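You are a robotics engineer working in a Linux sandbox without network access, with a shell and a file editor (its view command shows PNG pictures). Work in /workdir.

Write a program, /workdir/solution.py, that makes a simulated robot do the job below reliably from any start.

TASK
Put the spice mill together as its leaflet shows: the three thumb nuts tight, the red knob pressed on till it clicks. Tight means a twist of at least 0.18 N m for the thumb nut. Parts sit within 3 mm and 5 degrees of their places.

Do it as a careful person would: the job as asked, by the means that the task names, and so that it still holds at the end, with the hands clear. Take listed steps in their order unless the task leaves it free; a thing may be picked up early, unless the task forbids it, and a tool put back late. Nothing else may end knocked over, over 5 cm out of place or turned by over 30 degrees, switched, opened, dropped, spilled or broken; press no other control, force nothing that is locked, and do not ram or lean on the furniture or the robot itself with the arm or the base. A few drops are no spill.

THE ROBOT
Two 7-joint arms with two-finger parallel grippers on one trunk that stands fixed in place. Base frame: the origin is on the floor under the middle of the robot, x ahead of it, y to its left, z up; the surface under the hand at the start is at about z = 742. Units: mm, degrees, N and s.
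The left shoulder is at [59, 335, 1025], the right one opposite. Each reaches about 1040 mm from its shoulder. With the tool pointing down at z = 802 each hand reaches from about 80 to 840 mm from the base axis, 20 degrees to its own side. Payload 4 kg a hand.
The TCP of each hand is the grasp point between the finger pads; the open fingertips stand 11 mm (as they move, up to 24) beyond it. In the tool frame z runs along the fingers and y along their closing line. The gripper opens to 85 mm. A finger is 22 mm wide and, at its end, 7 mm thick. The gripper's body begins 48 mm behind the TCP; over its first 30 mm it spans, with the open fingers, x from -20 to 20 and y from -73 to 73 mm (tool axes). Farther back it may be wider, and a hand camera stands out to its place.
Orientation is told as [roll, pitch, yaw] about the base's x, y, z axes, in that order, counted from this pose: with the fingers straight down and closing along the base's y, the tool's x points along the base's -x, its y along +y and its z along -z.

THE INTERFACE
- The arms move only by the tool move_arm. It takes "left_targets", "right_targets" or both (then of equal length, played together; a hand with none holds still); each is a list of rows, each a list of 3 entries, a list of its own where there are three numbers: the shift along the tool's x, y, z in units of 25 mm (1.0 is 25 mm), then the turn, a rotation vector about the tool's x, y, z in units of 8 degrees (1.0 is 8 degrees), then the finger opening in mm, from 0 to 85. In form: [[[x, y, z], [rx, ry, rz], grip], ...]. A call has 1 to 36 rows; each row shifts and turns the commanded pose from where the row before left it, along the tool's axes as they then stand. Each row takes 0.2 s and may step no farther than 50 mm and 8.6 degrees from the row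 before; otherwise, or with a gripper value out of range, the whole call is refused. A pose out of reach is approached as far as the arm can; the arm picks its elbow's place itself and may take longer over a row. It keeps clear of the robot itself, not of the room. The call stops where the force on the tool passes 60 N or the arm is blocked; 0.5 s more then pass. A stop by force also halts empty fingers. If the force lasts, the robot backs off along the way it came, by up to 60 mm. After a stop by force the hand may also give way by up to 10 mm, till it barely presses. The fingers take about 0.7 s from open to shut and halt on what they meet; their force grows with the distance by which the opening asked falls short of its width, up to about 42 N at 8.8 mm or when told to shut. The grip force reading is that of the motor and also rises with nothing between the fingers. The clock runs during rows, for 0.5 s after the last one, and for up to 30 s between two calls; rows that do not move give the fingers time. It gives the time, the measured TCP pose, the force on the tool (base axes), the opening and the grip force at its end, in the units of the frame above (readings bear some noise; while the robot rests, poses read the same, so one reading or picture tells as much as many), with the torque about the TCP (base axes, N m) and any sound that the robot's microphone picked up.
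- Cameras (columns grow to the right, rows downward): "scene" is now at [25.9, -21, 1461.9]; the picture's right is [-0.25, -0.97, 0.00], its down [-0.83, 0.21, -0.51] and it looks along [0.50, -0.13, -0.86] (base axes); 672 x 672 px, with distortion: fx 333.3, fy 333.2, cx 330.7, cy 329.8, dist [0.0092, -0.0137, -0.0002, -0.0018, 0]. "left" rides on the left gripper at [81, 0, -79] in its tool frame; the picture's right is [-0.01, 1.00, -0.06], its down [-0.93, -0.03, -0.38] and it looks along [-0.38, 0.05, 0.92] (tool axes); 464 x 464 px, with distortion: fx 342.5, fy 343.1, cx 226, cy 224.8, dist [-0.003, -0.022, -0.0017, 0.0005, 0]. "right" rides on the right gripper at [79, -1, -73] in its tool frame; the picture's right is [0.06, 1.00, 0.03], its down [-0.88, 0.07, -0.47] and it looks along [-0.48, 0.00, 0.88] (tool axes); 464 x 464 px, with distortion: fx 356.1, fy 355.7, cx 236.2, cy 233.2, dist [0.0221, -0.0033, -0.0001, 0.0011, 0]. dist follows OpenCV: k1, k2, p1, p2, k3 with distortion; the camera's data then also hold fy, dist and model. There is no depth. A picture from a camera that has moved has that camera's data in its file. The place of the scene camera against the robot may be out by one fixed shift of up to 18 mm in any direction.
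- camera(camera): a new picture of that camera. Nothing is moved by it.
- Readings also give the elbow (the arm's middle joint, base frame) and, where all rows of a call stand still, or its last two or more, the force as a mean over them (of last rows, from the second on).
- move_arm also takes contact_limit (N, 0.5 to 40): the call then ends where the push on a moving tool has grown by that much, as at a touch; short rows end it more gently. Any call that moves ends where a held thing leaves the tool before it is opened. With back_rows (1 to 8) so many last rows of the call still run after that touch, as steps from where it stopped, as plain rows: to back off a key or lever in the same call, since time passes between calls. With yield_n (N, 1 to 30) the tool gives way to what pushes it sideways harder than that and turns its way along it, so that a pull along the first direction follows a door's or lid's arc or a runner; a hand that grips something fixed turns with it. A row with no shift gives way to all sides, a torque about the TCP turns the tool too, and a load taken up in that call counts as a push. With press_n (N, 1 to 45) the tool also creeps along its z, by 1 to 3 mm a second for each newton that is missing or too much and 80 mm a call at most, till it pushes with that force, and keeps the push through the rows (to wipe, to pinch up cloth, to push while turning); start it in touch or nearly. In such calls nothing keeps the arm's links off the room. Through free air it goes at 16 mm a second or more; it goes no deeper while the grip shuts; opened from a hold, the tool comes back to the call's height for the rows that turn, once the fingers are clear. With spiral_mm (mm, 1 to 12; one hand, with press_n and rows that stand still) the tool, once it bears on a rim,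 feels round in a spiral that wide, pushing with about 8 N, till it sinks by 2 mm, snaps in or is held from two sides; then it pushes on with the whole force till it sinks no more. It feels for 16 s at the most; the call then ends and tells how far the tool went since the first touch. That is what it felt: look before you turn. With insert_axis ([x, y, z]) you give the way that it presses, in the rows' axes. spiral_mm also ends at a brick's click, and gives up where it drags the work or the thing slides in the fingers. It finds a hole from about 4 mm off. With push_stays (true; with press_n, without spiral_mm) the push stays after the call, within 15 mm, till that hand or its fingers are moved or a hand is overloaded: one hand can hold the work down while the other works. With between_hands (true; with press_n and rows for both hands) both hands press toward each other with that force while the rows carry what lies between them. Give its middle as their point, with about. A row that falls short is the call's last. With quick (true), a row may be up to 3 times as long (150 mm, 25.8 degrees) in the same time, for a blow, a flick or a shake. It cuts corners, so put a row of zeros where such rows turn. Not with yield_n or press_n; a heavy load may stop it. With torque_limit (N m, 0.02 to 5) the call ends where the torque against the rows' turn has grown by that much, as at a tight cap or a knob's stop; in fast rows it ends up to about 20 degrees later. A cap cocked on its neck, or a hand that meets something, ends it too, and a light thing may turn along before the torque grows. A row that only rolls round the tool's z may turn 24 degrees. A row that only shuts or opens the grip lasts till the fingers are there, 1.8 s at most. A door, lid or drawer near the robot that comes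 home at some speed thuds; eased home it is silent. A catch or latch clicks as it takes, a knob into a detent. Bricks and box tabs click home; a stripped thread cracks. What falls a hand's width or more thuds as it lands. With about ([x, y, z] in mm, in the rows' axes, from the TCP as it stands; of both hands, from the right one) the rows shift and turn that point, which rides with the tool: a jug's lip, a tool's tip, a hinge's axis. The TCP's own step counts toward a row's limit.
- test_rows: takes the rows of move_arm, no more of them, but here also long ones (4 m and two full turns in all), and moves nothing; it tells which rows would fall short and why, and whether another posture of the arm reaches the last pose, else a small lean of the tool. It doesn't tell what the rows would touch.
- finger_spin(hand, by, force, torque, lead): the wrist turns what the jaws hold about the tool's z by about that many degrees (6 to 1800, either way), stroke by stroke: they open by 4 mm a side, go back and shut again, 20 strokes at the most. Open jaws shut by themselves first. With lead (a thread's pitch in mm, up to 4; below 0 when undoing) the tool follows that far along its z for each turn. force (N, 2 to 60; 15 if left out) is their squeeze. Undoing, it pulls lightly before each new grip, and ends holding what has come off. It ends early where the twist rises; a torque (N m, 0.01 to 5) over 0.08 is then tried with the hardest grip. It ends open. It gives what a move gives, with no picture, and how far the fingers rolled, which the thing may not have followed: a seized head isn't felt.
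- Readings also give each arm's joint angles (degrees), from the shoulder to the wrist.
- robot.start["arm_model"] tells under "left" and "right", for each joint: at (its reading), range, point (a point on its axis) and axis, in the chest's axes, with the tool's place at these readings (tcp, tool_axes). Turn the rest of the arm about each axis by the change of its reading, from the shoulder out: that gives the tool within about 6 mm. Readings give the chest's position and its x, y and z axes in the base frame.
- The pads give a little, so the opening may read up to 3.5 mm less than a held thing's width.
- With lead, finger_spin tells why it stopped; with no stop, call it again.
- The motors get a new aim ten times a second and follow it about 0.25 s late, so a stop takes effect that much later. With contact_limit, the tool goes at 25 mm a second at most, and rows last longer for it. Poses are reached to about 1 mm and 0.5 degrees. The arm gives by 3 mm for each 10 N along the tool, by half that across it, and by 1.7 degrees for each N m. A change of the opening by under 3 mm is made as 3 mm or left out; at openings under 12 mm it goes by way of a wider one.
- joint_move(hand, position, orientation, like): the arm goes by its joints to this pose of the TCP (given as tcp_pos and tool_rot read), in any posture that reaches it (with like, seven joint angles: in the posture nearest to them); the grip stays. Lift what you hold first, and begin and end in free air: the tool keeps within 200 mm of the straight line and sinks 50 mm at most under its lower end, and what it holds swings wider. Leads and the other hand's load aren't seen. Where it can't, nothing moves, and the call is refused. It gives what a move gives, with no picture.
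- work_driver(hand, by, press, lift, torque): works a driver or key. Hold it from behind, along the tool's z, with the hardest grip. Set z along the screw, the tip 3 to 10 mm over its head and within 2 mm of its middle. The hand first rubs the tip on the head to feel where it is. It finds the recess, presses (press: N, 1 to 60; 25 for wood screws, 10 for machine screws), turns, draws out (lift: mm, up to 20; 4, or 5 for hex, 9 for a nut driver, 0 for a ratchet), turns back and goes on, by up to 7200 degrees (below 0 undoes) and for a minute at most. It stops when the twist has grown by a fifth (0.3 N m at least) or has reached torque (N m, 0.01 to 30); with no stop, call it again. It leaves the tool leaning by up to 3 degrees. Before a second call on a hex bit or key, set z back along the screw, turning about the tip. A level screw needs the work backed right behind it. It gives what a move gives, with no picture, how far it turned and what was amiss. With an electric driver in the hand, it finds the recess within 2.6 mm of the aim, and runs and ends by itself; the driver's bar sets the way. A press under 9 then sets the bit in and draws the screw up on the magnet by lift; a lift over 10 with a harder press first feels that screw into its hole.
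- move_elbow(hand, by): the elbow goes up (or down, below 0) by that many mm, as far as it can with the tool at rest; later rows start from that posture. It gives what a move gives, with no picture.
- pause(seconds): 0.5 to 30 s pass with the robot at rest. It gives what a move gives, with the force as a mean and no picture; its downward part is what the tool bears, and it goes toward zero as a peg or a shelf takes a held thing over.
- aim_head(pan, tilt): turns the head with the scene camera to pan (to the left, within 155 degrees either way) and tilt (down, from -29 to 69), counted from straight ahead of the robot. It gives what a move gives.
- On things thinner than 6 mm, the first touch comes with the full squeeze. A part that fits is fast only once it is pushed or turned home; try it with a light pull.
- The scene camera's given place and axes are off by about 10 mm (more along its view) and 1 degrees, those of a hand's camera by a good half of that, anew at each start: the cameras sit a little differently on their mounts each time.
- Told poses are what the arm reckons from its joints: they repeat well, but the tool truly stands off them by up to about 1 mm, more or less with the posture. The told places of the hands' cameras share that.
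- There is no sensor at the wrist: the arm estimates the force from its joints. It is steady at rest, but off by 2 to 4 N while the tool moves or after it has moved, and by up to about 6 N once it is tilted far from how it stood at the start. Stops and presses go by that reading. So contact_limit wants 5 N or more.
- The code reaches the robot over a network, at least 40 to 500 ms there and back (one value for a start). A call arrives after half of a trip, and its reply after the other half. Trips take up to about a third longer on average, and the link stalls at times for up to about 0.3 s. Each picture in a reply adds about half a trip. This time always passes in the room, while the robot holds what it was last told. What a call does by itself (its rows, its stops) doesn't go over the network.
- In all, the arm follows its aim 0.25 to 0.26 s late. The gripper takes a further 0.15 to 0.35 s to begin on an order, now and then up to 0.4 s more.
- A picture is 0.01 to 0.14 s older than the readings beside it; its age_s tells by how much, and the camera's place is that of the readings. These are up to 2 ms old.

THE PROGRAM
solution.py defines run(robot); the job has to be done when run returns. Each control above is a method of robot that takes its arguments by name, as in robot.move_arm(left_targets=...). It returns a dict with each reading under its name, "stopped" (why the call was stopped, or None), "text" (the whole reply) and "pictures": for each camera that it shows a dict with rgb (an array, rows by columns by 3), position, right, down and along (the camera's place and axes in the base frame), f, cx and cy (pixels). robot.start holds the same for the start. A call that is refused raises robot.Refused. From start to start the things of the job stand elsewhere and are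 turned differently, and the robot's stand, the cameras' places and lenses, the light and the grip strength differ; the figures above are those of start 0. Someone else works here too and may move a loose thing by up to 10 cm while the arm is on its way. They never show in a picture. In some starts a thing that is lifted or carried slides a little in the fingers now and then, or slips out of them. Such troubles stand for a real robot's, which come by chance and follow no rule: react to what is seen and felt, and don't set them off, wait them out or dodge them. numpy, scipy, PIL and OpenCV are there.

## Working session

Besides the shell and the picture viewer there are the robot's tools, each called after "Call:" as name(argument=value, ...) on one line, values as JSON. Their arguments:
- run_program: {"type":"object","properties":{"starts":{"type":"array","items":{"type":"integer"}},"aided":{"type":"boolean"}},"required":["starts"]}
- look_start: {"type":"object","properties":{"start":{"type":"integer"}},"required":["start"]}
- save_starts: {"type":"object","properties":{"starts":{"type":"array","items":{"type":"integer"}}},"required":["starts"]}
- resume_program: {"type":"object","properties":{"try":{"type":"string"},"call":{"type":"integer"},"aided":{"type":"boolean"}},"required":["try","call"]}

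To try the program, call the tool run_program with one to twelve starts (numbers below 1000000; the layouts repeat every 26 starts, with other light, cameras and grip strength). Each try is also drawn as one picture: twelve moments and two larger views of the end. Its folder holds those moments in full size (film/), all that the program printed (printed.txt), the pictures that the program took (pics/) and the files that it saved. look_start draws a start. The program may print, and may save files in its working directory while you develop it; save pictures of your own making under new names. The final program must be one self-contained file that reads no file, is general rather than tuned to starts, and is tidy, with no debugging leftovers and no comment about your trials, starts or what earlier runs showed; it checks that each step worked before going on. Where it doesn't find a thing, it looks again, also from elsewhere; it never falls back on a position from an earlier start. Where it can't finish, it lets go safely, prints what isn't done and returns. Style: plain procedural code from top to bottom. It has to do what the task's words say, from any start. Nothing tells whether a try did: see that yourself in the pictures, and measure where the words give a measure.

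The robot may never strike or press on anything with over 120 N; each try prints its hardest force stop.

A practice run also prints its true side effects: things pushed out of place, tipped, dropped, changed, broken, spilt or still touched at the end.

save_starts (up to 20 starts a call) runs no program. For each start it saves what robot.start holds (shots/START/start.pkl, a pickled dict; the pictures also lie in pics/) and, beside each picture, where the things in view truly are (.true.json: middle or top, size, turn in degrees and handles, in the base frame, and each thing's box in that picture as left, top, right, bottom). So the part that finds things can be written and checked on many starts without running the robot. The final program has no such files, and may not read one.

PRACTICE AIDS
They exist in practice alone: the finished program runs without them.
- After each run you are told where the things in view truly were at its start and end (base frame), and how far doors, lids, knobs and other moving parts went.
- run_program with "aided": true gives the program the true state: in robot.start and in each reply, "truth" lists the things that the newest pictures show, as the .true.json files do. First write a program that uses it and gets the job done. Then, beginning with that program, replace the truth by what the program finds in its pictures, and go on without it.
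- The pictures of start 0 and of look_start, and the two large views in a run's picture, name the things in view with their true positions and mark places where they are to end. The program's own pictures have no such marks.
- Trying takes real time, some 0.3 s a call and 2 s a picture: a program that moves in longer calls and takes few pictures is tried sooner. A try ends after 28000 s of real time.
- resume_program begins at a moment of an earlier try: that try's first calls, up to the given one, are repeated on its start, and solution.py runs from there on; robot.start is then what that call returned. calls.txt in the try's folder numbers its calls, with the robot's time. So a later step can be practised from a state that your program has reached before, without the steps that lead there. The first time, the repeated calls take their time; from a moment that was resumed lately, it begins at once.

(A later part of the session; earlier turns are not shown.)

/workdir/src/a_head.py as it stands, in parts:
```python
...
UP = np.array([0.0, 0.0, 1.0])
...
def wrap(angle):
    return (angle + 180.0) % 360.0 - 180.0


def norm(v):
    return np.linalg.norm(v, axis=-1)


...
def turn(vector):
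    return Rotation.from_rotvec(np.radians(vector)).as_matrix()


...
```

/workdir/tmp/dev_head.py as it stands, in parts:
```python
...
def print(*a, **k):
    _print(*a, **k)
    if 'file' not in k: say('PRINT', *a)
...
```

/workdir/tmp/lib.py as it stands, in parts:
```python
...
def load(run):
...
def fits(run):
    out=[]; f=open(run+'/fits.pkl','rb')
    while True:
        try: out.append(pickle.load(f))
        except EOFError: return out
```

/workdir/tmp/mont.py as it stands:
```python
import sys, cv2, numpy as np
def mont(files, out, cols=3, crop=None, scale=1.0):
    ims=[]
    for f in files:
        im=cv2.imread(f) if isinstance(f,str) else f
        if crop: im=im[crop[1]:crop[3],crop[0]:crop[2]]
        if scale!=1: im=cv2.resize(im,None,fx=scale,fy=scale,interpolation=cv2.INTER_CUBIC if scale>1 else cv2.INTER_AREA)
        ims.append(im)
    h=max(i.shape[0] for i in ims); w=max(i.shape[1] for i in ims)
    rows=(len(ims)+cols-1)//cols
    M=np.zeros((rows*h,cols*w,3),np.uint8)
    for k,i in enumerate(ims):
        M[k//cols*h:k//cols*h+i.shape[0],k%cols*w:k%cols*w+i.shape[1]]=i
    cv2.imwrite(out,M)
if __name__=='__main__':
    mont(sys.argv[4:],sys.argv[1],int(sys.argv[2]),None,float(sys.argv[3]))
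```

View /workdir/tmp/o.png

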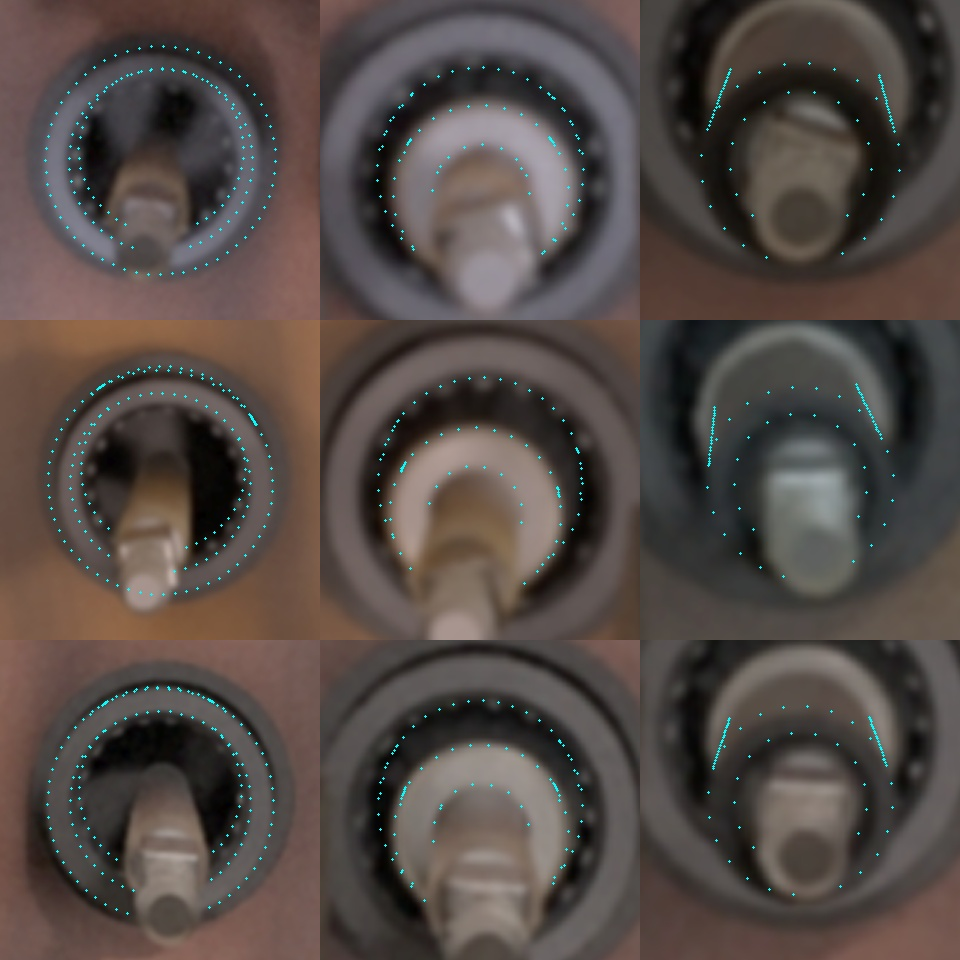

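```bash
cd /workdir && cat > tmp/t8.py <<'E'
exec(open('/workdir/tmp/lib.py').read())
for run in sys.argv[2:]:
    print(run); last=None
    for f in fits(run):
        b=[t for t in f['truth'] if t['name'].endswith('body')]
        r=[t for t in f['truth'] if t['name'].endswith(sys.argv[1])]
        if not b or not r: continue
        b=b[0]; s=sum(b['size'])/464; R=turn(b['yaw']*UP); o=np.array(b['centre'])-s*R@(0,-10,77)
        for t in r:
            p=np.round((np.array(t['centre'])-o)@R/s,1)
            if norm(p[:2])<100 and p[2]>40 and (last is None or (p!=last).any()): print('  ',f['n'],f['who'],f['kind'],p,t['centre'],b['centre'],'yaw',wrap(t['yaw']-b['yaw']),t['tilt']); last=p
E
python3 tmp/t8.py ring runs/026_start{5,1,10} runs/021_start4 2>&1 | tail -40; python3 -c "
import json;print([t for t in json.load(open('/workdir/shots/0/pics/000_scene.true.json')) if 'ring' in t['name'] or 'body' in t['name']])" 2>&1 | cut -c1-1500
```

```text
runs/026_start5
   17 measure_hold ring [  0.5  -0.4 171.8] [537.0, -107.0, 924.0] [546.0, -111.0, 827.0] yaw -166.0 0
   19 gap_under ring [ 0.1  0.5 71.1] [535.0, -109.0, 821.0] [545.0, -113.0, 827.0] yaw -165.0 0
   47 gap_under nut [ 0.5 -0.4 71.1] [535.0, -109.0, 821.0] [544.0, -113.0, 827.0] yaw -165.0 0
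   58 measure body [ 0.1  0.5 71.1] [534.0, -108.0, 821.0] [544.0, -112.0, 827.0] yaw -166.0 0
   65 gap_under nut [ 0.5 -0.4 71.1] [534.0, -108.0, 821.0] [543.0, -112.0, 827.0] yaw -166.0 0
runs/026_start1
   17 measure_hold ring [  0.9   0.8 175.7] [586.0, 103.0, 901.0] [586.0, 93.0, 810.0] yaw -96.0 0
   19 gap_under ring [ 0.5 -0.3 70.5] [583.0, 101.0, 804.0] [583.0, 92.0, 810.0] yaw -92.0 0
   35 grasp hopper [ 0.5 -1.3 70.5] [583.0, 101.0, 804.0] [583.0, 93.0, 810.0] yaw -91.0 0
   53 gap_under nut [ 0.3 -1.3 70.5] [583.0, 101.0, 804.0] [583.0, 93.0, 810.0] yaw -91.0 0
   70 measure body [-0.8 -1.3 70.5] [582.0, 101.0, 804.0] [583.0, 93.0, 810.0] yaw -91.0 0
   72 gap_under nut [ 0.3 -1.3 70.5] [582.0, 101.0, 804.0] [582.0, 93.0, 810.0] yaw -91.0 0
   73 gap_under nut [ 0.3 -0.2 70.5] [582.0, 102.0, 804.0] [582.0, 93.0, 810.0] yaw -91.0 0
runs/026_start10
   23 measure_hold ring [  0.3  -0.6 173.1] [543.0, -121.0, 911.0] [552.0, -123.0, 817.0] yaw 177.0 0
   25 gap_under ring [ 0.3 -0.6 70.9] [543.0, -121.0, 811.0] [552.0, -123.0, 817.0] yaw 176.0 0
   70 gap_under nut [ 0.1  0.4 70.9] [542.0, -121.0, 811.0] [552.0, -123.0, 817.0] yaw 176.0 0
   73 gap_under nut [ 0.3 -0.6 70.9] [542.0, -121.0, 811.0] [551.0, -123.0, 817.0] yaw 176.0 0
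runs/021_start4
Traceback (most recent call last):
  File "/workdir/tmp/t8.py", line 4, in <module>
    for f in fits(run):
             ~~~~^^^^^
  File "<string>", line 69, in fits
FileNotFoundError: [Errno 2] No such file or directory: 'runs/021_start4/fits.pkl'
Traceback (most recent call last):
  File "<string>", line 2, in <module>
    import json;print([t for t in json.load(open('/workdir/shots/0/pics/000_scene.true.json')) if 'ring' in t['name'] or 'body' in t['name']])
                                                                                                            ~^^^^^^^^
TypeError: string indices must be integers, not 'str'
```

```bash
cd /workdir && cat tmp/exp3.py tmp/exp4.py; for r in 022 023 024 025; do echo == $r; head -c 300 runs/${r}_start4/calls.txt | head -2; grep -v "fit\|checkpoint" runs/${r}_start4/log.txt | cut -c1-200 | head -60; done
```

```text
def run(robot):
    begin(Spy(robot))
    try:
        take_stock(); checkpoint('stock')
        insert_drawer(); checkpoint('drawer')
        stack('ring', 61.5, 4); checkpoint('ring')
        stack('cone', 62, 4); checkpoint('cone')
        stack('sleeve', 92, 2); checkpoint('sleeve')
        stack('hopper', 61.8, 1, (0, 180)); checkpoint('hopper')
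        screw_on(-STUD_X, 66.5, STUD_TOP, 35)
        screw_on(STUD_X, 66.5, STUD_TOP, 35)
        checkpoint('nuts')
        stack('cover', 111.5, 1)
        checkpoint('cover')
        stack('crank', 131.5, 0.5, [0])
        checkpoint('crank')
        screw_on(0, 141, SPINDLE_TOP, 58)
        checkpoint('top')
        press_knob()
    except Exception:
        say(traceback.format_exc())

def tr(name, near):
    ts = [t for t in now.reply.get('truth', []) if t['name'].endswith(name)]
    if not ts: return None
    t = min(ts, key=lambda t: norm(np.array(t['centre']) - near))
    return t['yaw']
def run(robot):
    restore(Spy(robot), '/workdir/runs/021_start4/cp_top.pkl')
    h = 'right'
    B = now.body.pose
    top = apply(sized(B), (0, 0, 150))
    crank = [t for t in now.things if t.kind == 'crank'][0]
    def st(tag):
        say(tag, apply(inverse(B), tool(h)[:3, 3]), reading(h, 'force') @ B[:3, :3], 'nut', tr('nut', top), 'crank', tr('crank', top), tr('body', top), now.reply.get('heard'))
    R = hand_axes(bearing(B[:3, 0]) + 180)
    def P(y, z): return pose(apply(sized(B), (70, 0, z)) + y * B[:3, 1] + fingertip(20) * UP, R)
    now.grip[h] = 85.
    travel(h, P(0, 230)); v = snap(h); set_grip(h, 20); st('start')
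    refine('crank', crank.pose, [v], besides(crank), (1, 1, .5, .01, .01, 5), (8, 5, 3, 2, 2))
    straight(h, P(0, 131), 6)
    for y in (2, 4, 6, 8, 10, 12, 14, 16, 0, -4, -6, -8, -10, -12, -14, -16, 0):
        straight(h, P(y, 131), 2, rest=2); st(y)
    straight(h, P(0, 230), 10)
== 022
1 6.2 s move_arm
2 12.8 s move_arm
 483 1199 8 2.39 [-1.3  1.7  8. ] 24.4 {'stopped': None, 'time': 1198.8, 'pictures': {}}
 485 1199    > move_arm {'press_n': 14} heard: snap [-3.6, 3.3, 13.0]
 485 1201 14 1.29 [-3.6  3.3 13. ] 24.4 {'stopped': None, 'time': 1201.0, 'heard': 'snap', 'pictures': {}}
 487 1203 20 0.69 [-5.1  4.1 19. ] 24.4 {'stopped': None, 'time': 1203.1, 'pictures': {}}
 489 1205 26 -8.91 [-5.9  5.3 21.3] 24.1 {'stopped': None, 'time': 1205.2, 'pictures': {}}
 491 1207 32 -15.11 [-9.   7.4 32.3] 24.1 {'stopped': None, 'time': 1207.4, 'pictures': {}}
 493 1210 38 -15.51 [-10.1   7.3  38. ] 24.4 {'stopped': None, 'time': 1209.5, 'pictures': {}}
 495 1212 45 -16.31 [-12.9   9.4  45. ] 24.8 {'stopped': None, 'time': 1211.6, 'pictures': {}}
 497 1216 rel -14.31 [-5.8 -3.5 19.3]
 503 1223 {'name': 'spice mill body', 'centre': [475.0, -77.0, 820.0], 'size': [170.0, 123.0, 146.0], 'yaw': -177.0, 'tilt': 0, 'foot_top_z': [747.0, 893.0]}
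 503 1223 {'name': 'mill drawer', 'centre': [474.0, -74.0, 771.0], 'size': [55.0, 93.0, 32.0], 'yaw': -177.0, 'tilt': 0, 'foot_top_z': [754.0, 787.0]}
 503 1223 {'name': 'grinding ring', 'centre': [476.0, -86.0, 814.0], 'size': [38.0, 38.0, 17.0], 'yaw': 53.0, 'tilt': 0, 'foot_top_z': [806.0, 823.0]}
 503 1223 {'name': 'grinding cone', 'centre': [475.0, -86.0, 820.0], 'size': [25.0, 25.0, 28.0], 'yaw': 83.0, 'tilt': 0, 'foot_top_z': [805.0, 834.0]}
 503 1223 {'name': 'brass hopper', 'centre': [475.0, -87.0, 831.0], 'size': [147.0, 56.0, 52.0], 'yaw': -177.0, 'tilt': 0, 'foot_top_z': [805.0, 857.0]}
 503 1223 {'name': 'spindle sleeve', 'centre': [476.0, -86.0, 853.0], 'size': [15.0, 15.0, 38.0], 'yaw': 41.0, 'tilt': 0, 'foot_top_z': [834.0, 871.0]}
 503 1223 {'name': 'hopper cover', 'centre': [476.0, -87.0, 861.0], 'size': [56.0, 56.0, 18.0], 'yaw': 14.0, 'tilt': 0, 'foot_top_z': [852.0, 870.0]}
 503 1223 {'name': 'crank', 'centre': [439.0, -89.0, 882.0], 'size': [95.0, 21.0, 21.0], 'yaw': -176.0, 'tilt': 0, 'foot_top_z': [871.0, 892.0]}
 503 1223 {'name': 'thumb nut', 'centre': [476.0, -86.0, 887.0], 'size': [25.0, 25.0, 13.0], 'yaw': -140.0, 'tilt': 0, 'foot_top_z': [881.0, 894.0]}
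 503 1223 {'name': 'thumb nut', 'centre': [413.0, -90.0, 817.0], 'size': [25.0, 25.0, 13.0], 'yaw': -69.0, 'tilt': 0, 'foot_top_z': [810.0, 823.0]}
 503 1223 {'name': 'thumb nut', 'centre': [539.0, -82.0, 817.0], 'size': [25.0, 25.0, 13.0], 'yaw': -152.0, 'tilt': 0, 'foot_top_z': [810.0, 823.0]}
 503 1223 {'name': 'crank knob', 'centre': [401.0, -92.0, 895.0], 'size': [25.0, 25.0, 32.0], 'yaw': 37.0, 'tilt': 0, 'foot_top_z': [879.0, 911.0]}
 503 1223 {'name': 'charcoal basket', 'centre': [388.0, -818.0, 772.0], 'size': [115.0, 91.0, 51.0], 'yaw': -62.0, 'tilt': 0, 'foot_top_z': [747.0, 798.0]}
 503 1223 {'name': 'pepper skewer', 'centre': [620.0, -816.0, 761.0], 'size': [20.0, 190.0, 20.0], 'yaw': -99.0, 'tilt': 0, 'foot_top_z': [751.0, 771.0]}
 505 1229    > move_elbow {'hand': 'left', 'by': 22.61964808898483}  [0.2, -0.2, -0.8]
 506 1230 {'name': 'spice mill body', 'centre': [475.0, -77.0, 820.0], 'size': [170.0, 123.0, 146.0], 'yaw': -177.0, 'tilt': 0, 'foot_top_z': [747.0, 893.0]}
 506 1230 {'name': 'mill drawer', 'centre': [474.0, -74.0, 771.0], 'size': [55.0, 93.0, 32.0], 'yaw': -177.0, 'tilt': 0, 'foot_top_z': [754.0, 787.0]}
 506 1230 {'name': 'grinding ring', 'centre': [476.0, -86.0, 814.0], 'size': [38.0, 38.0, 17.0], 'yaw': 53.0, 'tilt': 0, 'foot_top_z': [806.0, 823.0]}
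 506 1230 {'name': 'grinding cone', 'centre': [475.0, -86.0, 820.0], 'size': [25.0, 25.0, 28.0], 'yaw': 83.0, 'tilt': 0, 'foot_top_z': [805.0, 834.0]}
 506 1230 {'name': 'brass hopper', 'centre': [475.0, -87.0, 831.0], 'size': [147.0, 56.0, 52.0], 'yaw': -177.0, 'tilt': 0, 'foot_top_z': [805.0, 857.0]}
 506 1230 {'name': 'spindle sleeve', 'centre': [476.0, -86.0, 853.0], 'size': [15.0, 15.0, 38.0], 'yaw': 41.0, 'tilt': 0, 'foot_top_z': [834.0, 871.0]}
 506 1230 {'name': 'hopper cover', 'centre': [476.0, -87.0, 861.0], 'size': [56.0, 56.0, 18.0], 'yaw': 14.0, 'tilt': 0, 'foot_top_z': [852.0, 870.0]}
 506 1230 {'name': 'crank', 'centre': [439.0, -89.0, 882.0], 'size': [95.0, 21.0, 21.0], 'yaw': -176.0, 'tilt': 0, 'foot_top_z': [871.0, 892.0]}
 506 1230 {'name': 'thumb nut', 'centre': [476.0, -86.0, 887.0], 'size': [25.0, 25.0, 13.0], 'yaw': -140.0, 'tilt': 0, 'foot_top_z': [881.0, 894.0]}
 506 1230 {'name': 'thumb nut', 'centre': [413.0, -90.0, 817.0], 'size': [25.0, 25.0, 13.0], 'yaw': -69.0, 'tilt': 0, 'foot_top_z': [810.0, 823.0]}
 506 1230 {'name': 'thumb nut', 'centre': [539.0, -82.0, 817.0], 'size': [25.0, 25.0, 13.0], 'yaw': -152.0, 'tilt': 0, 'foot_top_z': [810.0, 823.0]}
 506 1230 {'name': 'crank knob', 'centre': [401.0, -92.0, 895.0], 'size': [25.0, 25.0, 32.0], 'yaw': 37.0, 'tilt': 0, 'foot_top_z': [879.0, 911.0]}
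 506 1230 {'name': 'red napkin', 'centre': [648.0, 316.0, 772.0], 'corners': [[624.0, 415.0, 753.0], [635.0, 203.0, 747.0], [695.0, 267.0, 792.0], [695.0, 409.0, 748.0]], 'top_z': 810.0, 'own_corners'
 506 1230 {'name': 'charcoal basket', 'centre': [388.0, -818.0, 772.0], 'size': [115.0, 91.0, 51.0], 'yaw': -62.0, 'tilt': 0, 'foot_top_z': [747.0, 798.0]}
 506 1230 {'name': 'pepper skewer', 'centre': [620.0, -816.0, 761.0], 'size': [20.0, 190.0, 20.0], 'yaw': -99.0, 'tilt': 0, 'foot_top_z': [751.0, 771.0]}
== 023
1 6.2 s move_arm
2 12.8 s move_arm
 263  574 0 0.0 [-0.17 -0.24  0.02] [-0.4 -0.5  1.8] 34.1 -152.0 -176.0 None
 264  575 -2 -1.7 [-0.19  0.07  0.04] [ 0.9 -0.2  1.9] 34.1 -152.0 -176.0 None
 265  576 -4 -3.6 [-0.22 -0.04  0.15] [-0.1 -0.7  1.2] 34.1 -152.0 -176.0 None
 266  578 -8 -7.7 [-0.34 -0.07  0.02] [0.3 1.1 1.4] 34.1 -152.0 -176.0 None
 267  579 -4 -3.7 [-0.1  -0.12 -0.07] [ 0.3 -0.6  1.9] 34.1 -152.0 -176.0 None
 268  580 0 0.2 [-0.16 -0.01 -0.05] [ 1.2 -0.4  0.7] 34.1 -152.0 -176.0 None
 269  582 4 4.2 [-0.41 -0.16  0.06] [-0.1  0.2  1.6] 34.1 -152.0 -176.0 None
 270  583 8 8.0 [-0.29  0.15 -0.05] [1.3 0.2 2.6] 34.1 -152.0 -176.0 None
 271  584 4 4.1 [-0.4   0.07 -0.06] [1.4 0.3 1.9] 34.1 -152.0 -176.0 None
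 272  585 0 0.3 [-0.15 -0.12  0.09] [ 0.9 -0.7  1.9] 34.1 -152.0 -176.0 None
 273  587 0 0.3 [-0.55 -0.01  0.08] [ 0.9 -0.1  2. ] 24.4 -152.0 -176.0 None
 274  588 0 0.3 [-0.51  0.05 -0.01] [ 0.5 -0.5  3.4] 24.4 -152.0 -176.0 None
 275  589 -1 -0.7 [-0.33 -0.01  0.05] [ 0.5 -0.5  2.6] 24.4 -152.0 -176.0 None
 276  591 -2 -1.9 [-0.2  -0.05 -0.03] [0.5 0.3 1.2] 24.4 -152.0 -176.0 None
 277  592 -3 -2.7 [-0.18  0.23  0.06] [ 1.9 -0.9  1.7] 24.4 -152.0 -176.0 None
 278  593 -4 -3.7 [-0.17  0.12  0.17] [1.3 0.1 1.3] 24.1 -152.0 -176.0 None
 279  594 -5 -4.9 [-0.17  0.08  0.28] [ 2.2 -0.6  2.1] 24.1 -152.0 -176.0 None
 280  596 -6 -5.9 [-0.25  0.15  0.02] [ 1.2 -1.2  3.4] 24.1 -152.0 -176.0 None
 281  597 -7 -7.0 [-0.42  0.02  0.03] [ 1.5 -0.9  1.1] 24.1 -152.0 -176.0 None
 282  598 -10 -9.7 [-0.22  0.16 -0.15] [ 0.9 -0.9  2. ] 23.7 -152.0 -176.0 None
 283  599 -15 -14.5 [-0.43  0.21 -0.33] [1.5 0.  1.9] 24.1 -150.0 -176.0 None
 284  601 -20 -19.5 [-0.23 -0.09 -0.16] [ 1.3 -0.9  2.1] 24.1 -145.0 -176.0 None
 285  602 -25 -24.5 [-0.15 -0.23  0.27] [-0.5 -1.3  1.1] 24.1 -140.0 -176.0 None
 286  603 -30 -29.8 [-0.21  0.19 -0.08] [0.5 0.3 2. ] 24.1 -134.0 -176.0 None
 287  604 -27 -27.2 [-0.15  0.25 -0.03] [ 0.9 -0.5  0.7] 24.1 -136.0 -176.0 None
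 288  606 -24 -23.9 [-0.03 -0.27  0.05] [-0.4 -1.4  0.4] 23.7 -139.0 -176.0 None
 289  607 -21 -21.1 [-0.11 -0.07 -0.04] [ 0.7 -0.5  3.4] 23.7 -141.0 -176.0 None
 290  608 -18 -18.3 [-0.3   0.08  0.17] [0.  0.7 1.4] 23.7 -143.0 -176.0 None
 291  610 -15 -15.1 [-0.29 -0.15  0.  ] [-0.7  0.   2.3] 24.1 -145.0 -176.0 None
 292  611 -12 -12.2 [-0.01  0.1   0.16] [ 0.9 -1.6  2.6] 24.1 -147.0 -176.0 None
 293  612 -9 -9.3 [-0.02 -0.05  0.22] [ 0.5 -1.1  1.7] 24.1 -149.0 -176.0 None
 294  613 -6 -6.5 [-0.07 -0.02  0.28] [ 1.2 -0.6  1.2] 24.1 -151.0 -176.0 None
 295  614 -3 -3.4 [-0.15 -0.06 -0.04] [-0.2 -0.1  3. ] 24.1 -152.0 -176.0 None
 296  616 0 -0.4 [-0.09  0.12  0.31] [ 1.7 -1.1  2.2] 24.4 -152.0 -176.0 None
 297  617 3 2.9 [-0.03 -0.03 -0.02] [ 0.4 -0.8  1.7] 24.4 -153.0 -176.0 None
 298  618 6 5.9 [-0.02  0.08  0.08] [ 1.3 -0.9  1.4] 24.4 -153.0 -176.0 None
 299  620 9 9.0 [-0.23  0.09  0.15] [1.7 0.2 1.8] 24.4 -153.0 -176.0 None
 300  621 12 12.2 [-0.04 -0.12  0.02] [ 0.5 -0.4  2.6] 24.4 -153.0 -176.0 None
 301  622 15 15.2 [-0.2   0.04  0.04] [0.7 0.6 2.2] 24.4 -153.0 -176.0 None
 302  623 18 18.1 [-0.41 -0.03  0.1 ] [ 0.9 -0.3  2.2] 24.1 -153.0 -176.0 None
 303  625 21 21.0 [-0.27  0.05  0.03] [ 1.1 -0.7  1.6] 23.7 -153.0 -176.0 None
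 304  626 24 23.8 [-0.25  0.18  0.25] [1.9 0.5 1.4] 24.1 -153.0 -176.0 None
 305  627 27 26.8 [-0.18  0.02  0.21] [-0.6 -1.   1.9] 24.1 -153.0 -176.0 None
 306  628 30 29.8 [-0.1   0.03  0.26] [ 0.  -1.1  3.2] 24.4 -154.0 -176.0 None
 307  630 33 32.7 [-0.04 -0.05  0.03] [ 2.6 -1.1  2.9] 24.4 -154.0 -176.0 None
 308  631 36 35.9 [ 0.18 -0.03  0.14] [-0.4 -1.8  3. ] 24.4 -154.0 -176.0 None
 309  632 39 38.7 [-0.33  0.05  0.18] [ 1.4 -0.5  2. ] 24.4 -154.0 -176.0 None
 310  634 39 39.3 [-0.13  0.09 -0.02] [ 0.4 -0.8  2.3] 34.5 -154.0 -176.0 None
 311  635 39 39.3 [-0.11  0.12 -0.02] [ 0.6 -1.   2.3] 34.5 -154.0 -176.0 None
== 024
1 6.2 s move_arm
2 12.8 s move_arm
 265  575 shut 0.0 [-0.03 -0.19 -0.05] [-0.6 -0.9  2.2] 24.4 30.1 nut -152.0 -176.0 None
 266  577 undone -35.1 [-0.5  0.2  0.1] [-0.8 -1.5  1. ] 23.7 30.2 nut -127.0 -176.0 None
 268  578    > finger_spin {'hand': 'right', 'by': 70, 'lead': 1.0, 'torque': 0.09} fingers rolled: 2.0 | strokes: 2 | stopped: the twist at the wrist rose to the torque asked for [1.2, -2.0, 2.0]
 268  590 spun 0.09 -26.8 [-0.04  0.04  0.05] [ 1.2 -2.   2. ] 36.0 0.0 nut -136.0 -176.0 None
 270  593 shut -0.1 [-0.05  0.12 -0.02] [ 1.1 -0.7  1.9] 24.1 29.8 nut -136.0 -176.0 None
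 271  595 undone -35.1 [-0.34 -0.05  0.11] [ 0.6 -0.5  4.6] 24.1 29.9 nut -100.0 -176.0 None
 273  596    > finger_spin {'hand': 'right', 'by': 70, 'lead': 1.0, 'torque': 0.15} fingers rolled: 42.0 | strokes: 2 | stopped: the twist at the wrist rose to the torque asked for [1.0, 0.6, 1.9]
 273  610 spun 0.15 -31.4 [-0.36  0.15  0.06] [1.  0.6 1.9] 36.4 0.2 nut -137.0 -176.0 None
 275  613 shut 0.1 [-0.15 -0.03 -0.04] [ 1.1 -1.   2.1] 24.1 30.0 nut -137.0 -176.0 None
 276  614 undone -35.0 [-0.07  0.01  0.  ] [ 0.6 -0.5  3.1] 24.1 29.1 nut -101.0 -176.0 None
 278  615    > finger_spin {'hand': 'right', 'by': 70, 'lead': 1.0, 'torque': 0.2} fingers rolled: 52.0 | strokes: 2 | stopped: the twist at the wrist rose to the torque asked for [-0.1, 0.0, 0.9]
 278  630 spun 0.2 -9.4 [-0.27 -0.06 -0.07] [-0.1  0.   0.9] 36.8 0.1 nut -150.0 -176.0 None
 280  632 shut -0.1 [-0.59  0.07  0.14] [ 0.4 -1.4  2. ] 24.4 29.5 nut -150.0 -176.0 None
 281  634 undone -35.0 [-0.62 -0.15 -0.25] [-0.8 -2.4  3.5] 23.7 30.0 nut -127.0 -176.0 None
 283  635    > finger_spin {'hand': 'right', 'by': 70, 'lead': 1.0, 'torque': 0.25} fingers rolled: 11.0 | strokes: 2 | stopped: the twist at the wrist rose to the torque asked for [0.5, 0.4, 2.2]
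 283  648 spun 0.25 -10.5 [-0.45  0.15 -0.02] [0.5 0.4 2.2] 36.0 0.1 nut -150.0 -176.0 None
 285  650 shut -0.1 [-0.26  0.22 -0.01] [ 0.7 -1.   2.2] 24.4 29.9 nut -150.0 -176.0 None
 286  652 undone -35.2 [0.04 0.34 0.06] [ 2.5 -2.5  2.6] 23.7 30.0 nut -127.0 -176.0 None
 288  653    > finger_spin {'hand': 'right', 'by': 70, 'lead': 1.0, 'torque': 0.3} fingers rolled: 22.0 | strokes: 2 | stopped: the twist at the wrist rose to the torque asked for [2.0, -0.6, 1.9]
 288  665 spun 0.3 -5.3 [-0.18  0.23 -0.03] [ 2.  -0.6  1.9] 36.0 0.0 nut -152.0 -176.0 None
 290  668 shut -0.1 [-0.29  0.25  0.17] [ 1.8 -2.3  1.6] 24.4 30.0 nut -152.0 -176.0 None
 291  670 undone -35.2 [-0.46  0.28  0.05] [ 1.2 -2.2  1.4] 24.1 29.6 nut -128.0 -176.0 None
 293  671    > finger_spin {'hand': 'right', 'by': 70, 'lead': 1.0, 'torque': 0.4} fingers rolled: 70.0 | strokes: 2 [1.2, -1.0, 1.8]
 293  679 spun 0.4 35.3 [-0.11  0.12  0.05] [ 1.2 -1.   1.8] 36.4 0.0 nut -153.0 -176.0 None
 295  682 shut -0.1 [-0.49 -0.04  0.02] [0.3 1.2 2.7] 24.4 29.7 nut -153.0 -177.0 None
 296  684 undone -35.0 [-0.37  0.15  0.11] [-1.  -3.2  3.9] 23.7 29.3 nut -128.0 -177.0 None
 298  685    > finger_spin {'hand': 'right', 'by': 70, 'lead': 1.0, 'torque': 0.5} fingers rolled: 70.0 | strokes: 2 [1.5, -0.8, 1.6]
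 298  693 spun 0.5 34.8 [-0.09  0.15 -0.05] [ 1.5 -0.8  1.6] 36.4 0.0 nut -153.0 -177.0 None
 300  696 shut 0.2 [-0.27  0.07 -0.01] [ 1.2 -0.8  1.3] 24.4 29.3 nut -153.0 -177.0 None
 301  698 undone -35.1 [-0.37 -0.06 -0.1 ] [ 0.1 -0.7  4.4] 23.7 29.8 nut -127.0 -177.0 None
 303  699    > finger_spin {'hand': 'right', 'by': 70, 'lead': 1.0, 'torque': 0.7} fingers rolled: 70.0 | strokes: 2 [2.5, 0.8, 2.2]
 303  707 spun 0.7 35.0 [-0.35  0.31  0.25] [2.5 0.8 2.2] 36.4 0.1 nut -153.0 -177.0 None
 305  710 shut -0.2 [-0.34  0.29 -0.04] [ 1.1 -1.2  1.5] 24.4 30.0 nut -153.0 -176.0 None
 306  712 undone -34.8 [-0.44  0.14  0.01] [ 0.5 -2.8  3.1] 23.7 29.9 nut -128.0 -176.0 None
 308  713    > finger_spin {'hand': 'right', 'by': 70, 'lead': 1.0, 'torque': 1.0} fingers rolled: 70.0 | strokes: 2 [1.2, 0.1, 2.0]
 308  720 spun 1.0 35.0 [-0.34  0.17 -0.08] [1.2 0.1 2. ] 36.4 0.0 nut -153.0 -177.0 None
 311  727 fast 35.1 [-0.37 -0.06 -0.08] [-1.4  0.   1. ] 24.4 30.0 nut -153.0 -177.0 None
 312  729 open 35.1 [-0.01 -0.04  0.  ] [ 0.5 -1.1  3. ] 33.5 0.0 nut -153.0 -177.0 None
 315  734 fast 35.1 [-0.45  0.18 -0.02] [-0.6 -1.9  2.2] 24.4 29.7 nut -154.0 -177.0 None
 316  736 open 35.2 [-0.06 -0.1  -0.07] [-0.9 -1.6  1.1] 33.5 0.0 nut -154.0 -177.0 None
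 319  742 fast 34.6 [-0.11 -0.08  0.09] [-0.2 -0.7  2.6] 24.4 29.3 nut -154.0 -177.0 None
 320  744 open 35.0 [0.07 0.17 0.07] [ 1.  -1.8  1.8] 33.5 0.1 nut -154.0 -177.0 None
== 025
1 6.2 s move_arm
2 12.8 s move_arm
 446 1130 start [ 66.46  -0.05 241.97] [-2.27  2.34  1.4 ] nut -143.0 crank -179.0 -177.0 None
 448 1135 2 [ 66.61   0.82 149.27] [1.16 1.03 2.7 ] nut -143.0 crank -179.0 -177.0 None
 449 1136 4 [ 65.99   2.26 148.47] [ 0.29 -1.92  3.9 ] nut -142.0 crank -178.0 -177.0 None
 450 1138 6 [ 65.82   4.48 148.77] [-0.14 -5.7   2.2 ] nut -141.0 crank -176.0 -177.0 None
 451 1139 8 [ 66.08   7.07 148.47] [-0.18 -4.8   1.4 ] nut -138.0 crank -174.0 -177.0 None
 452 1141 10 [ 66.34   9.86 148.77] [ 0.17 -3.92  3.4 ] nut -137.0 crank -171.0 -177.0 None
 453 1142 12 [ 66.38  10.55 148.77] [ 0.98 -5.47  4.1 ] nut -136.0 crank -170.0 -177.0 None
 454 1144 14 [ 66.36  13.56 148.56] [ 1.04 -6.17  3.5 ] nut -135.0 crank -167.0 -176.0 None
 455 1145 16 [ 67.03  16.43 148.76] [ 1.29 -5.28  2.4 ] nut -134.0 crank -166.0 -175.0 None
 456 1148 0 [ 67.27   5.19 147.27] [-0.12  6.42  3.2 ] nut -136.0 crank -171.0 -175.0 None
 457 1150 -4 [ 67.21  -0.81 147.87] [0.31 5.29 0.3 ] nut -139.0 crank -175.0 -175.0 None
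 458 1151 -6 [ 66.37  -3.27 147.77] [-0.46  7.44  1.3 ] nut -140.0 crank -178.0 -175.0 None
 459 1153 -8 [ 66.19  -8.07 148.07] [1.36 6.03 1.7 ] nut -142.0 crank -180.0 -177.0 None
 460 1154 -10 [ 66.16  -8.57 148.07] [1.4  8.43 1.5 ] nut -142.0 crank -180.0 -177.0 None
 461 1155 -12 [ 65.88 -13.16 148.57] [-0.29  5.23  1.8 ] nut -144.0 crank 178.0 -178.0 None
 462 1157 -14 [ 65.87 -13.36 148.57] [-0.02  6.51  2.  ] nut -144.0 crank 178.0 -178.0 None
 463 1158 -16 [ 65.63 -14.14 148.57] [-1.73  8.02  2.1 ] nut -144.0 crank 177.0 -178.0 None
 464 1161 0 [ 66.32  -5.87 149.27] [-0.78 -2.96 -0.2 ] nut -142.0 crank 179.0 -178.0 None
```

```bash
cd /workdir && grep -n "does not go in" -B7 runs/026_start7/log.txt | cut -c1-170; sed -n '/^13[6-9] /p;/^14[0-2] /p;/^17[0-9] /p' runs/026_start7/joints.txt | sed 's/\[[^]]*\] off \[[^]]*\]//' | cut -c1-170; grep "fit 2[12] " runs/026_start7/log.txt; grep -n "spiral" -B6 -A4 runs/026_start1/log.txt | tail -11 | cut -c1-150; grep -n "should be" -B4 -A6 runs/026_start6/log.txt | cut -c1-170
```

```text
22- 123  219 DONE make_room
23- 125  226   fit 12 grasp drawer 0.57 [ 0.4   0.21 -0.72] [-0.    0.   -0.22] true [-1.  -1.   2.3] tilt 0
24- 128  229   fit 13 grasp drawer 0.53 [-0.02  0.08  0.24] [-0.    0.    0.16] true [-1.  -1.1  2.1] tilt 0
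25- 132  235   fit 14 measure_hold drawer 0.44 [ 0.23  0.27 -0.05] [-0.04  0.1   0.  ] true [-1.3 -2.1  2.2] tilt 0
26- 137  248   fit 15 measure_hold drawer 0.40 [ 0.08 -0.35  0.02] [-0.08  0.02  0.27] true [0.7 0.9 1.6] tilt 0
27- 137  248   fit 16 measure body 0.35 [ 0.04 -1.02  0.3 ] [-0.   -0.   -0.04] true [1.4 0.  3.5] tilt 0
28- 140  251    > move_arm {'contact_limit': 6.0} stopped in row 14 (left hand): touch [2.1, -0.8, 0.8]
29: 141  259 PRINT Setback: the drawer does not go in
136 move_arm l [617 164 832] [   0  -12 -103]  593 open 56.9 33.0 F [-1.2, 1.5, -2.0] drawer [-14.9   0.9  17. ] tilt 0 yaw 168.0
138 move_arm l [615 154 780] [   0  -12 -103]  586 open 56.9 33.3 F [-1.0, 1.6, -1.3] drawer [-14.6   0.5  16.5] tilt 0 yaw 168.0
139 move_arm l [616 154 769] [   0  -12 -103]  586 open 56.9 32.5 F [-0.8, 2.1, 2.5] drawer [-14.2   0.4  15.9] tilt 0 yaw 167.0
140 move_arm l [609 125 769] [   0  -12 -103]  586 open 56.9 32.7 F [2.1, -0.8, 0.8] drawer [-13.9   0.6  16.1] tilt 0 yaw 167.0
141 move_arm l [605 108 769] [   0  -12 -103]  587 open 56.9 32.5 F [3.8, 1.7, 0.9] drawer [-14.7   0.9  16.2] tilt 0 yaw 167.0
142 move_arm l [614 152 769] [   0  -12 -103]  585 open 56.9 32.4 F [-0.8, -1.3, 4.0] drawer [-14.5   0.9  17. ] tilt 0 yaw 167.0
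170 move_arm l [616 153 780] [   0  -12 -103]  587 open 56.3 33.3 F [-0.1, 1.3, -0.8] drawer [-15.1   0.4  16.5] tilt 0 yaw 167.0
171 move_arm l [616 153 769] [   0  -12 -103]  586 open 56.3 32.4 F [-1.2, -0.1, -0.8] drawer [-15.3   0.2  16.4] tilt 0 yaw 167.0
172 move_arm l [605 105 769] [   0  -12 -103]  588 open 56.3 33.6 F [0.3, 1.1, -0.4] drawer [-15.2   0.8  16.3] tilt 0 yaw 167.0
173 move_arm l [605 105 769] [   0  -12 -103]  588 open 64.4 0.1 F [0.4, 1.1, -0.4] drawer [-15.3   0.8  16.4] tilt 0 yaw 167.0
174 move_arm l [606 105 814] [   0  -12 -103]  593 open 64.4 0.0 F [-0.4, -0.5, -1.9] 
175 move_arm l [617 153 843] [   0    0 -103]  602 open 85.1 0.1 F [-0.5, 0.4, 0.7] 
176 move_elbow l [617 153 843] [   0    0 -103]  603 open 85.1 0.2 F [-0.8, 1.2, 0.3] 
178 move_arm l [617 153 843] [   0    0 -103]  602 open 0.0 25.9 F [-0.8, 1.2, 0.4] 
179 move_arm l [616 154 774] [   0    0 -103]  591 open 0.0 26.0 F [-0.1, 1.9, 1.2] 
 169  312   fit 21 measure_hold drawer 0.38 [-0.04 -0.03  0.08] [-0.03  0.07 -0.09] true [0.6 0.2 1.1] tilt 0
 169  312   fit 22 measure body 0.62 [ 0.25 -0.64  1.55] [ 0.   -0.   -0.45] true [1.1 0.7 1.9] tilt 0
188- 537 1510   fit 76 grasp cover 0.73 [-0.11  0.11  0.03] [-0.  0.  0.] true [ 0.4 -0.3  0. ] tilt 0
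189- 545 1520   fit 77 measure_hold cover 0.63 [ 0.42 -0.11  0.  ] [-0.02  0.02  0.  ] true [1.2 0.2 0.2] tilt 0
190- 550 1528   fit 78 measure_hold cover 0.59 [-0.    0.03  0.01] [-0.03  0.01  0.  ] true [ 0.4 -0.   0.4] tilt 0
191- 550 1528   fit 79 measure body 0.59 [0.78 0.26 0.42] [-0.   -0.    0.08] true [-0.7 -0.8  1.1] tilt 0
192- 556 1533    > move_arm {'contact_limit': 6.0} stopped in row 14 (left hand): touch [-0.9, 0.1, 2.3]
193- 557 1537    > move_arm {'contact_limit': 6.0} stopped in row 6 (left hand): touch [-1.0, -0.2, 1.2]
194: 558 1539    > move_arm {'press_n': 8, 'spiral_mm': 3, 'insert_axis': [-0.17880221511634953, 0.005151586472894881, 0.9838715510808806]} the left t
195- 559 1557    > move_arm {'contact_limit': 6.0} stopped in row 1 (left hand): touch [-0.5, 0.1, 1.0]
196- 562 1561   fit 80 gap_under cover 0.55 [ 0.57 -0.38 -0.22] [-0.  0. -0.] true [ 0.1 -0.8  0.2] tilt 0
197- 562 1561 gap cover 0.48 0.55
198- 562 1561 checkpoint 13
27- 126  232    > move_elbow {'hand': 'right', 'by': 67.79286112681757}  [-1.4, -0.5, 0.4]
28- 127  234   fit 5 grasp body 0.53 [ 0.22 -0.4  -0.08] [-0.   -0.   -0.08] true [-0.1  0.8  0.4] tilt 0
29- 130  238   fit 6 grasp body 0.53 [-0.07  0.03 -0.24] [-0.   -0.   -0.05] true [0.  0.8 0.6] tilt 0
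30- 139  258   fit 7 slide_body body 0.16 [-0.35  0.21  0.18] [0.  0.  0.6] true [-5.1  0.8  3.3] tilt 0
31: 139  258 PRINT Setback: the body is not where it should be
32- 140  258    > move_elbow {'hand': 'left', 'by': 13.958194512048749}  [0.3, 0.8, 0.8]
33- 146  267 checkpoint 02
34- 146  267 DONE make_room
35- 148  274   fit 8 grasp drawer 0.54 [ 0.45  0.17 -0.17] [-0.   -0.    0.04] true [-0.9  0.7  0.9] tilt 0
36- 151  277   fit 9 grasp drawer 0.56 [-0.02  0.03 -0.18] [-0.   -0.   -0.06] true [-0.9  0.7  1.1] tilt 0
37- 156  284   fit 10 measure_hold drawer 0.53 [-0.28  0.02  0.04] [0.03 0.02 0.22] true [-0.7  0.5  0.8] tilt 0
```

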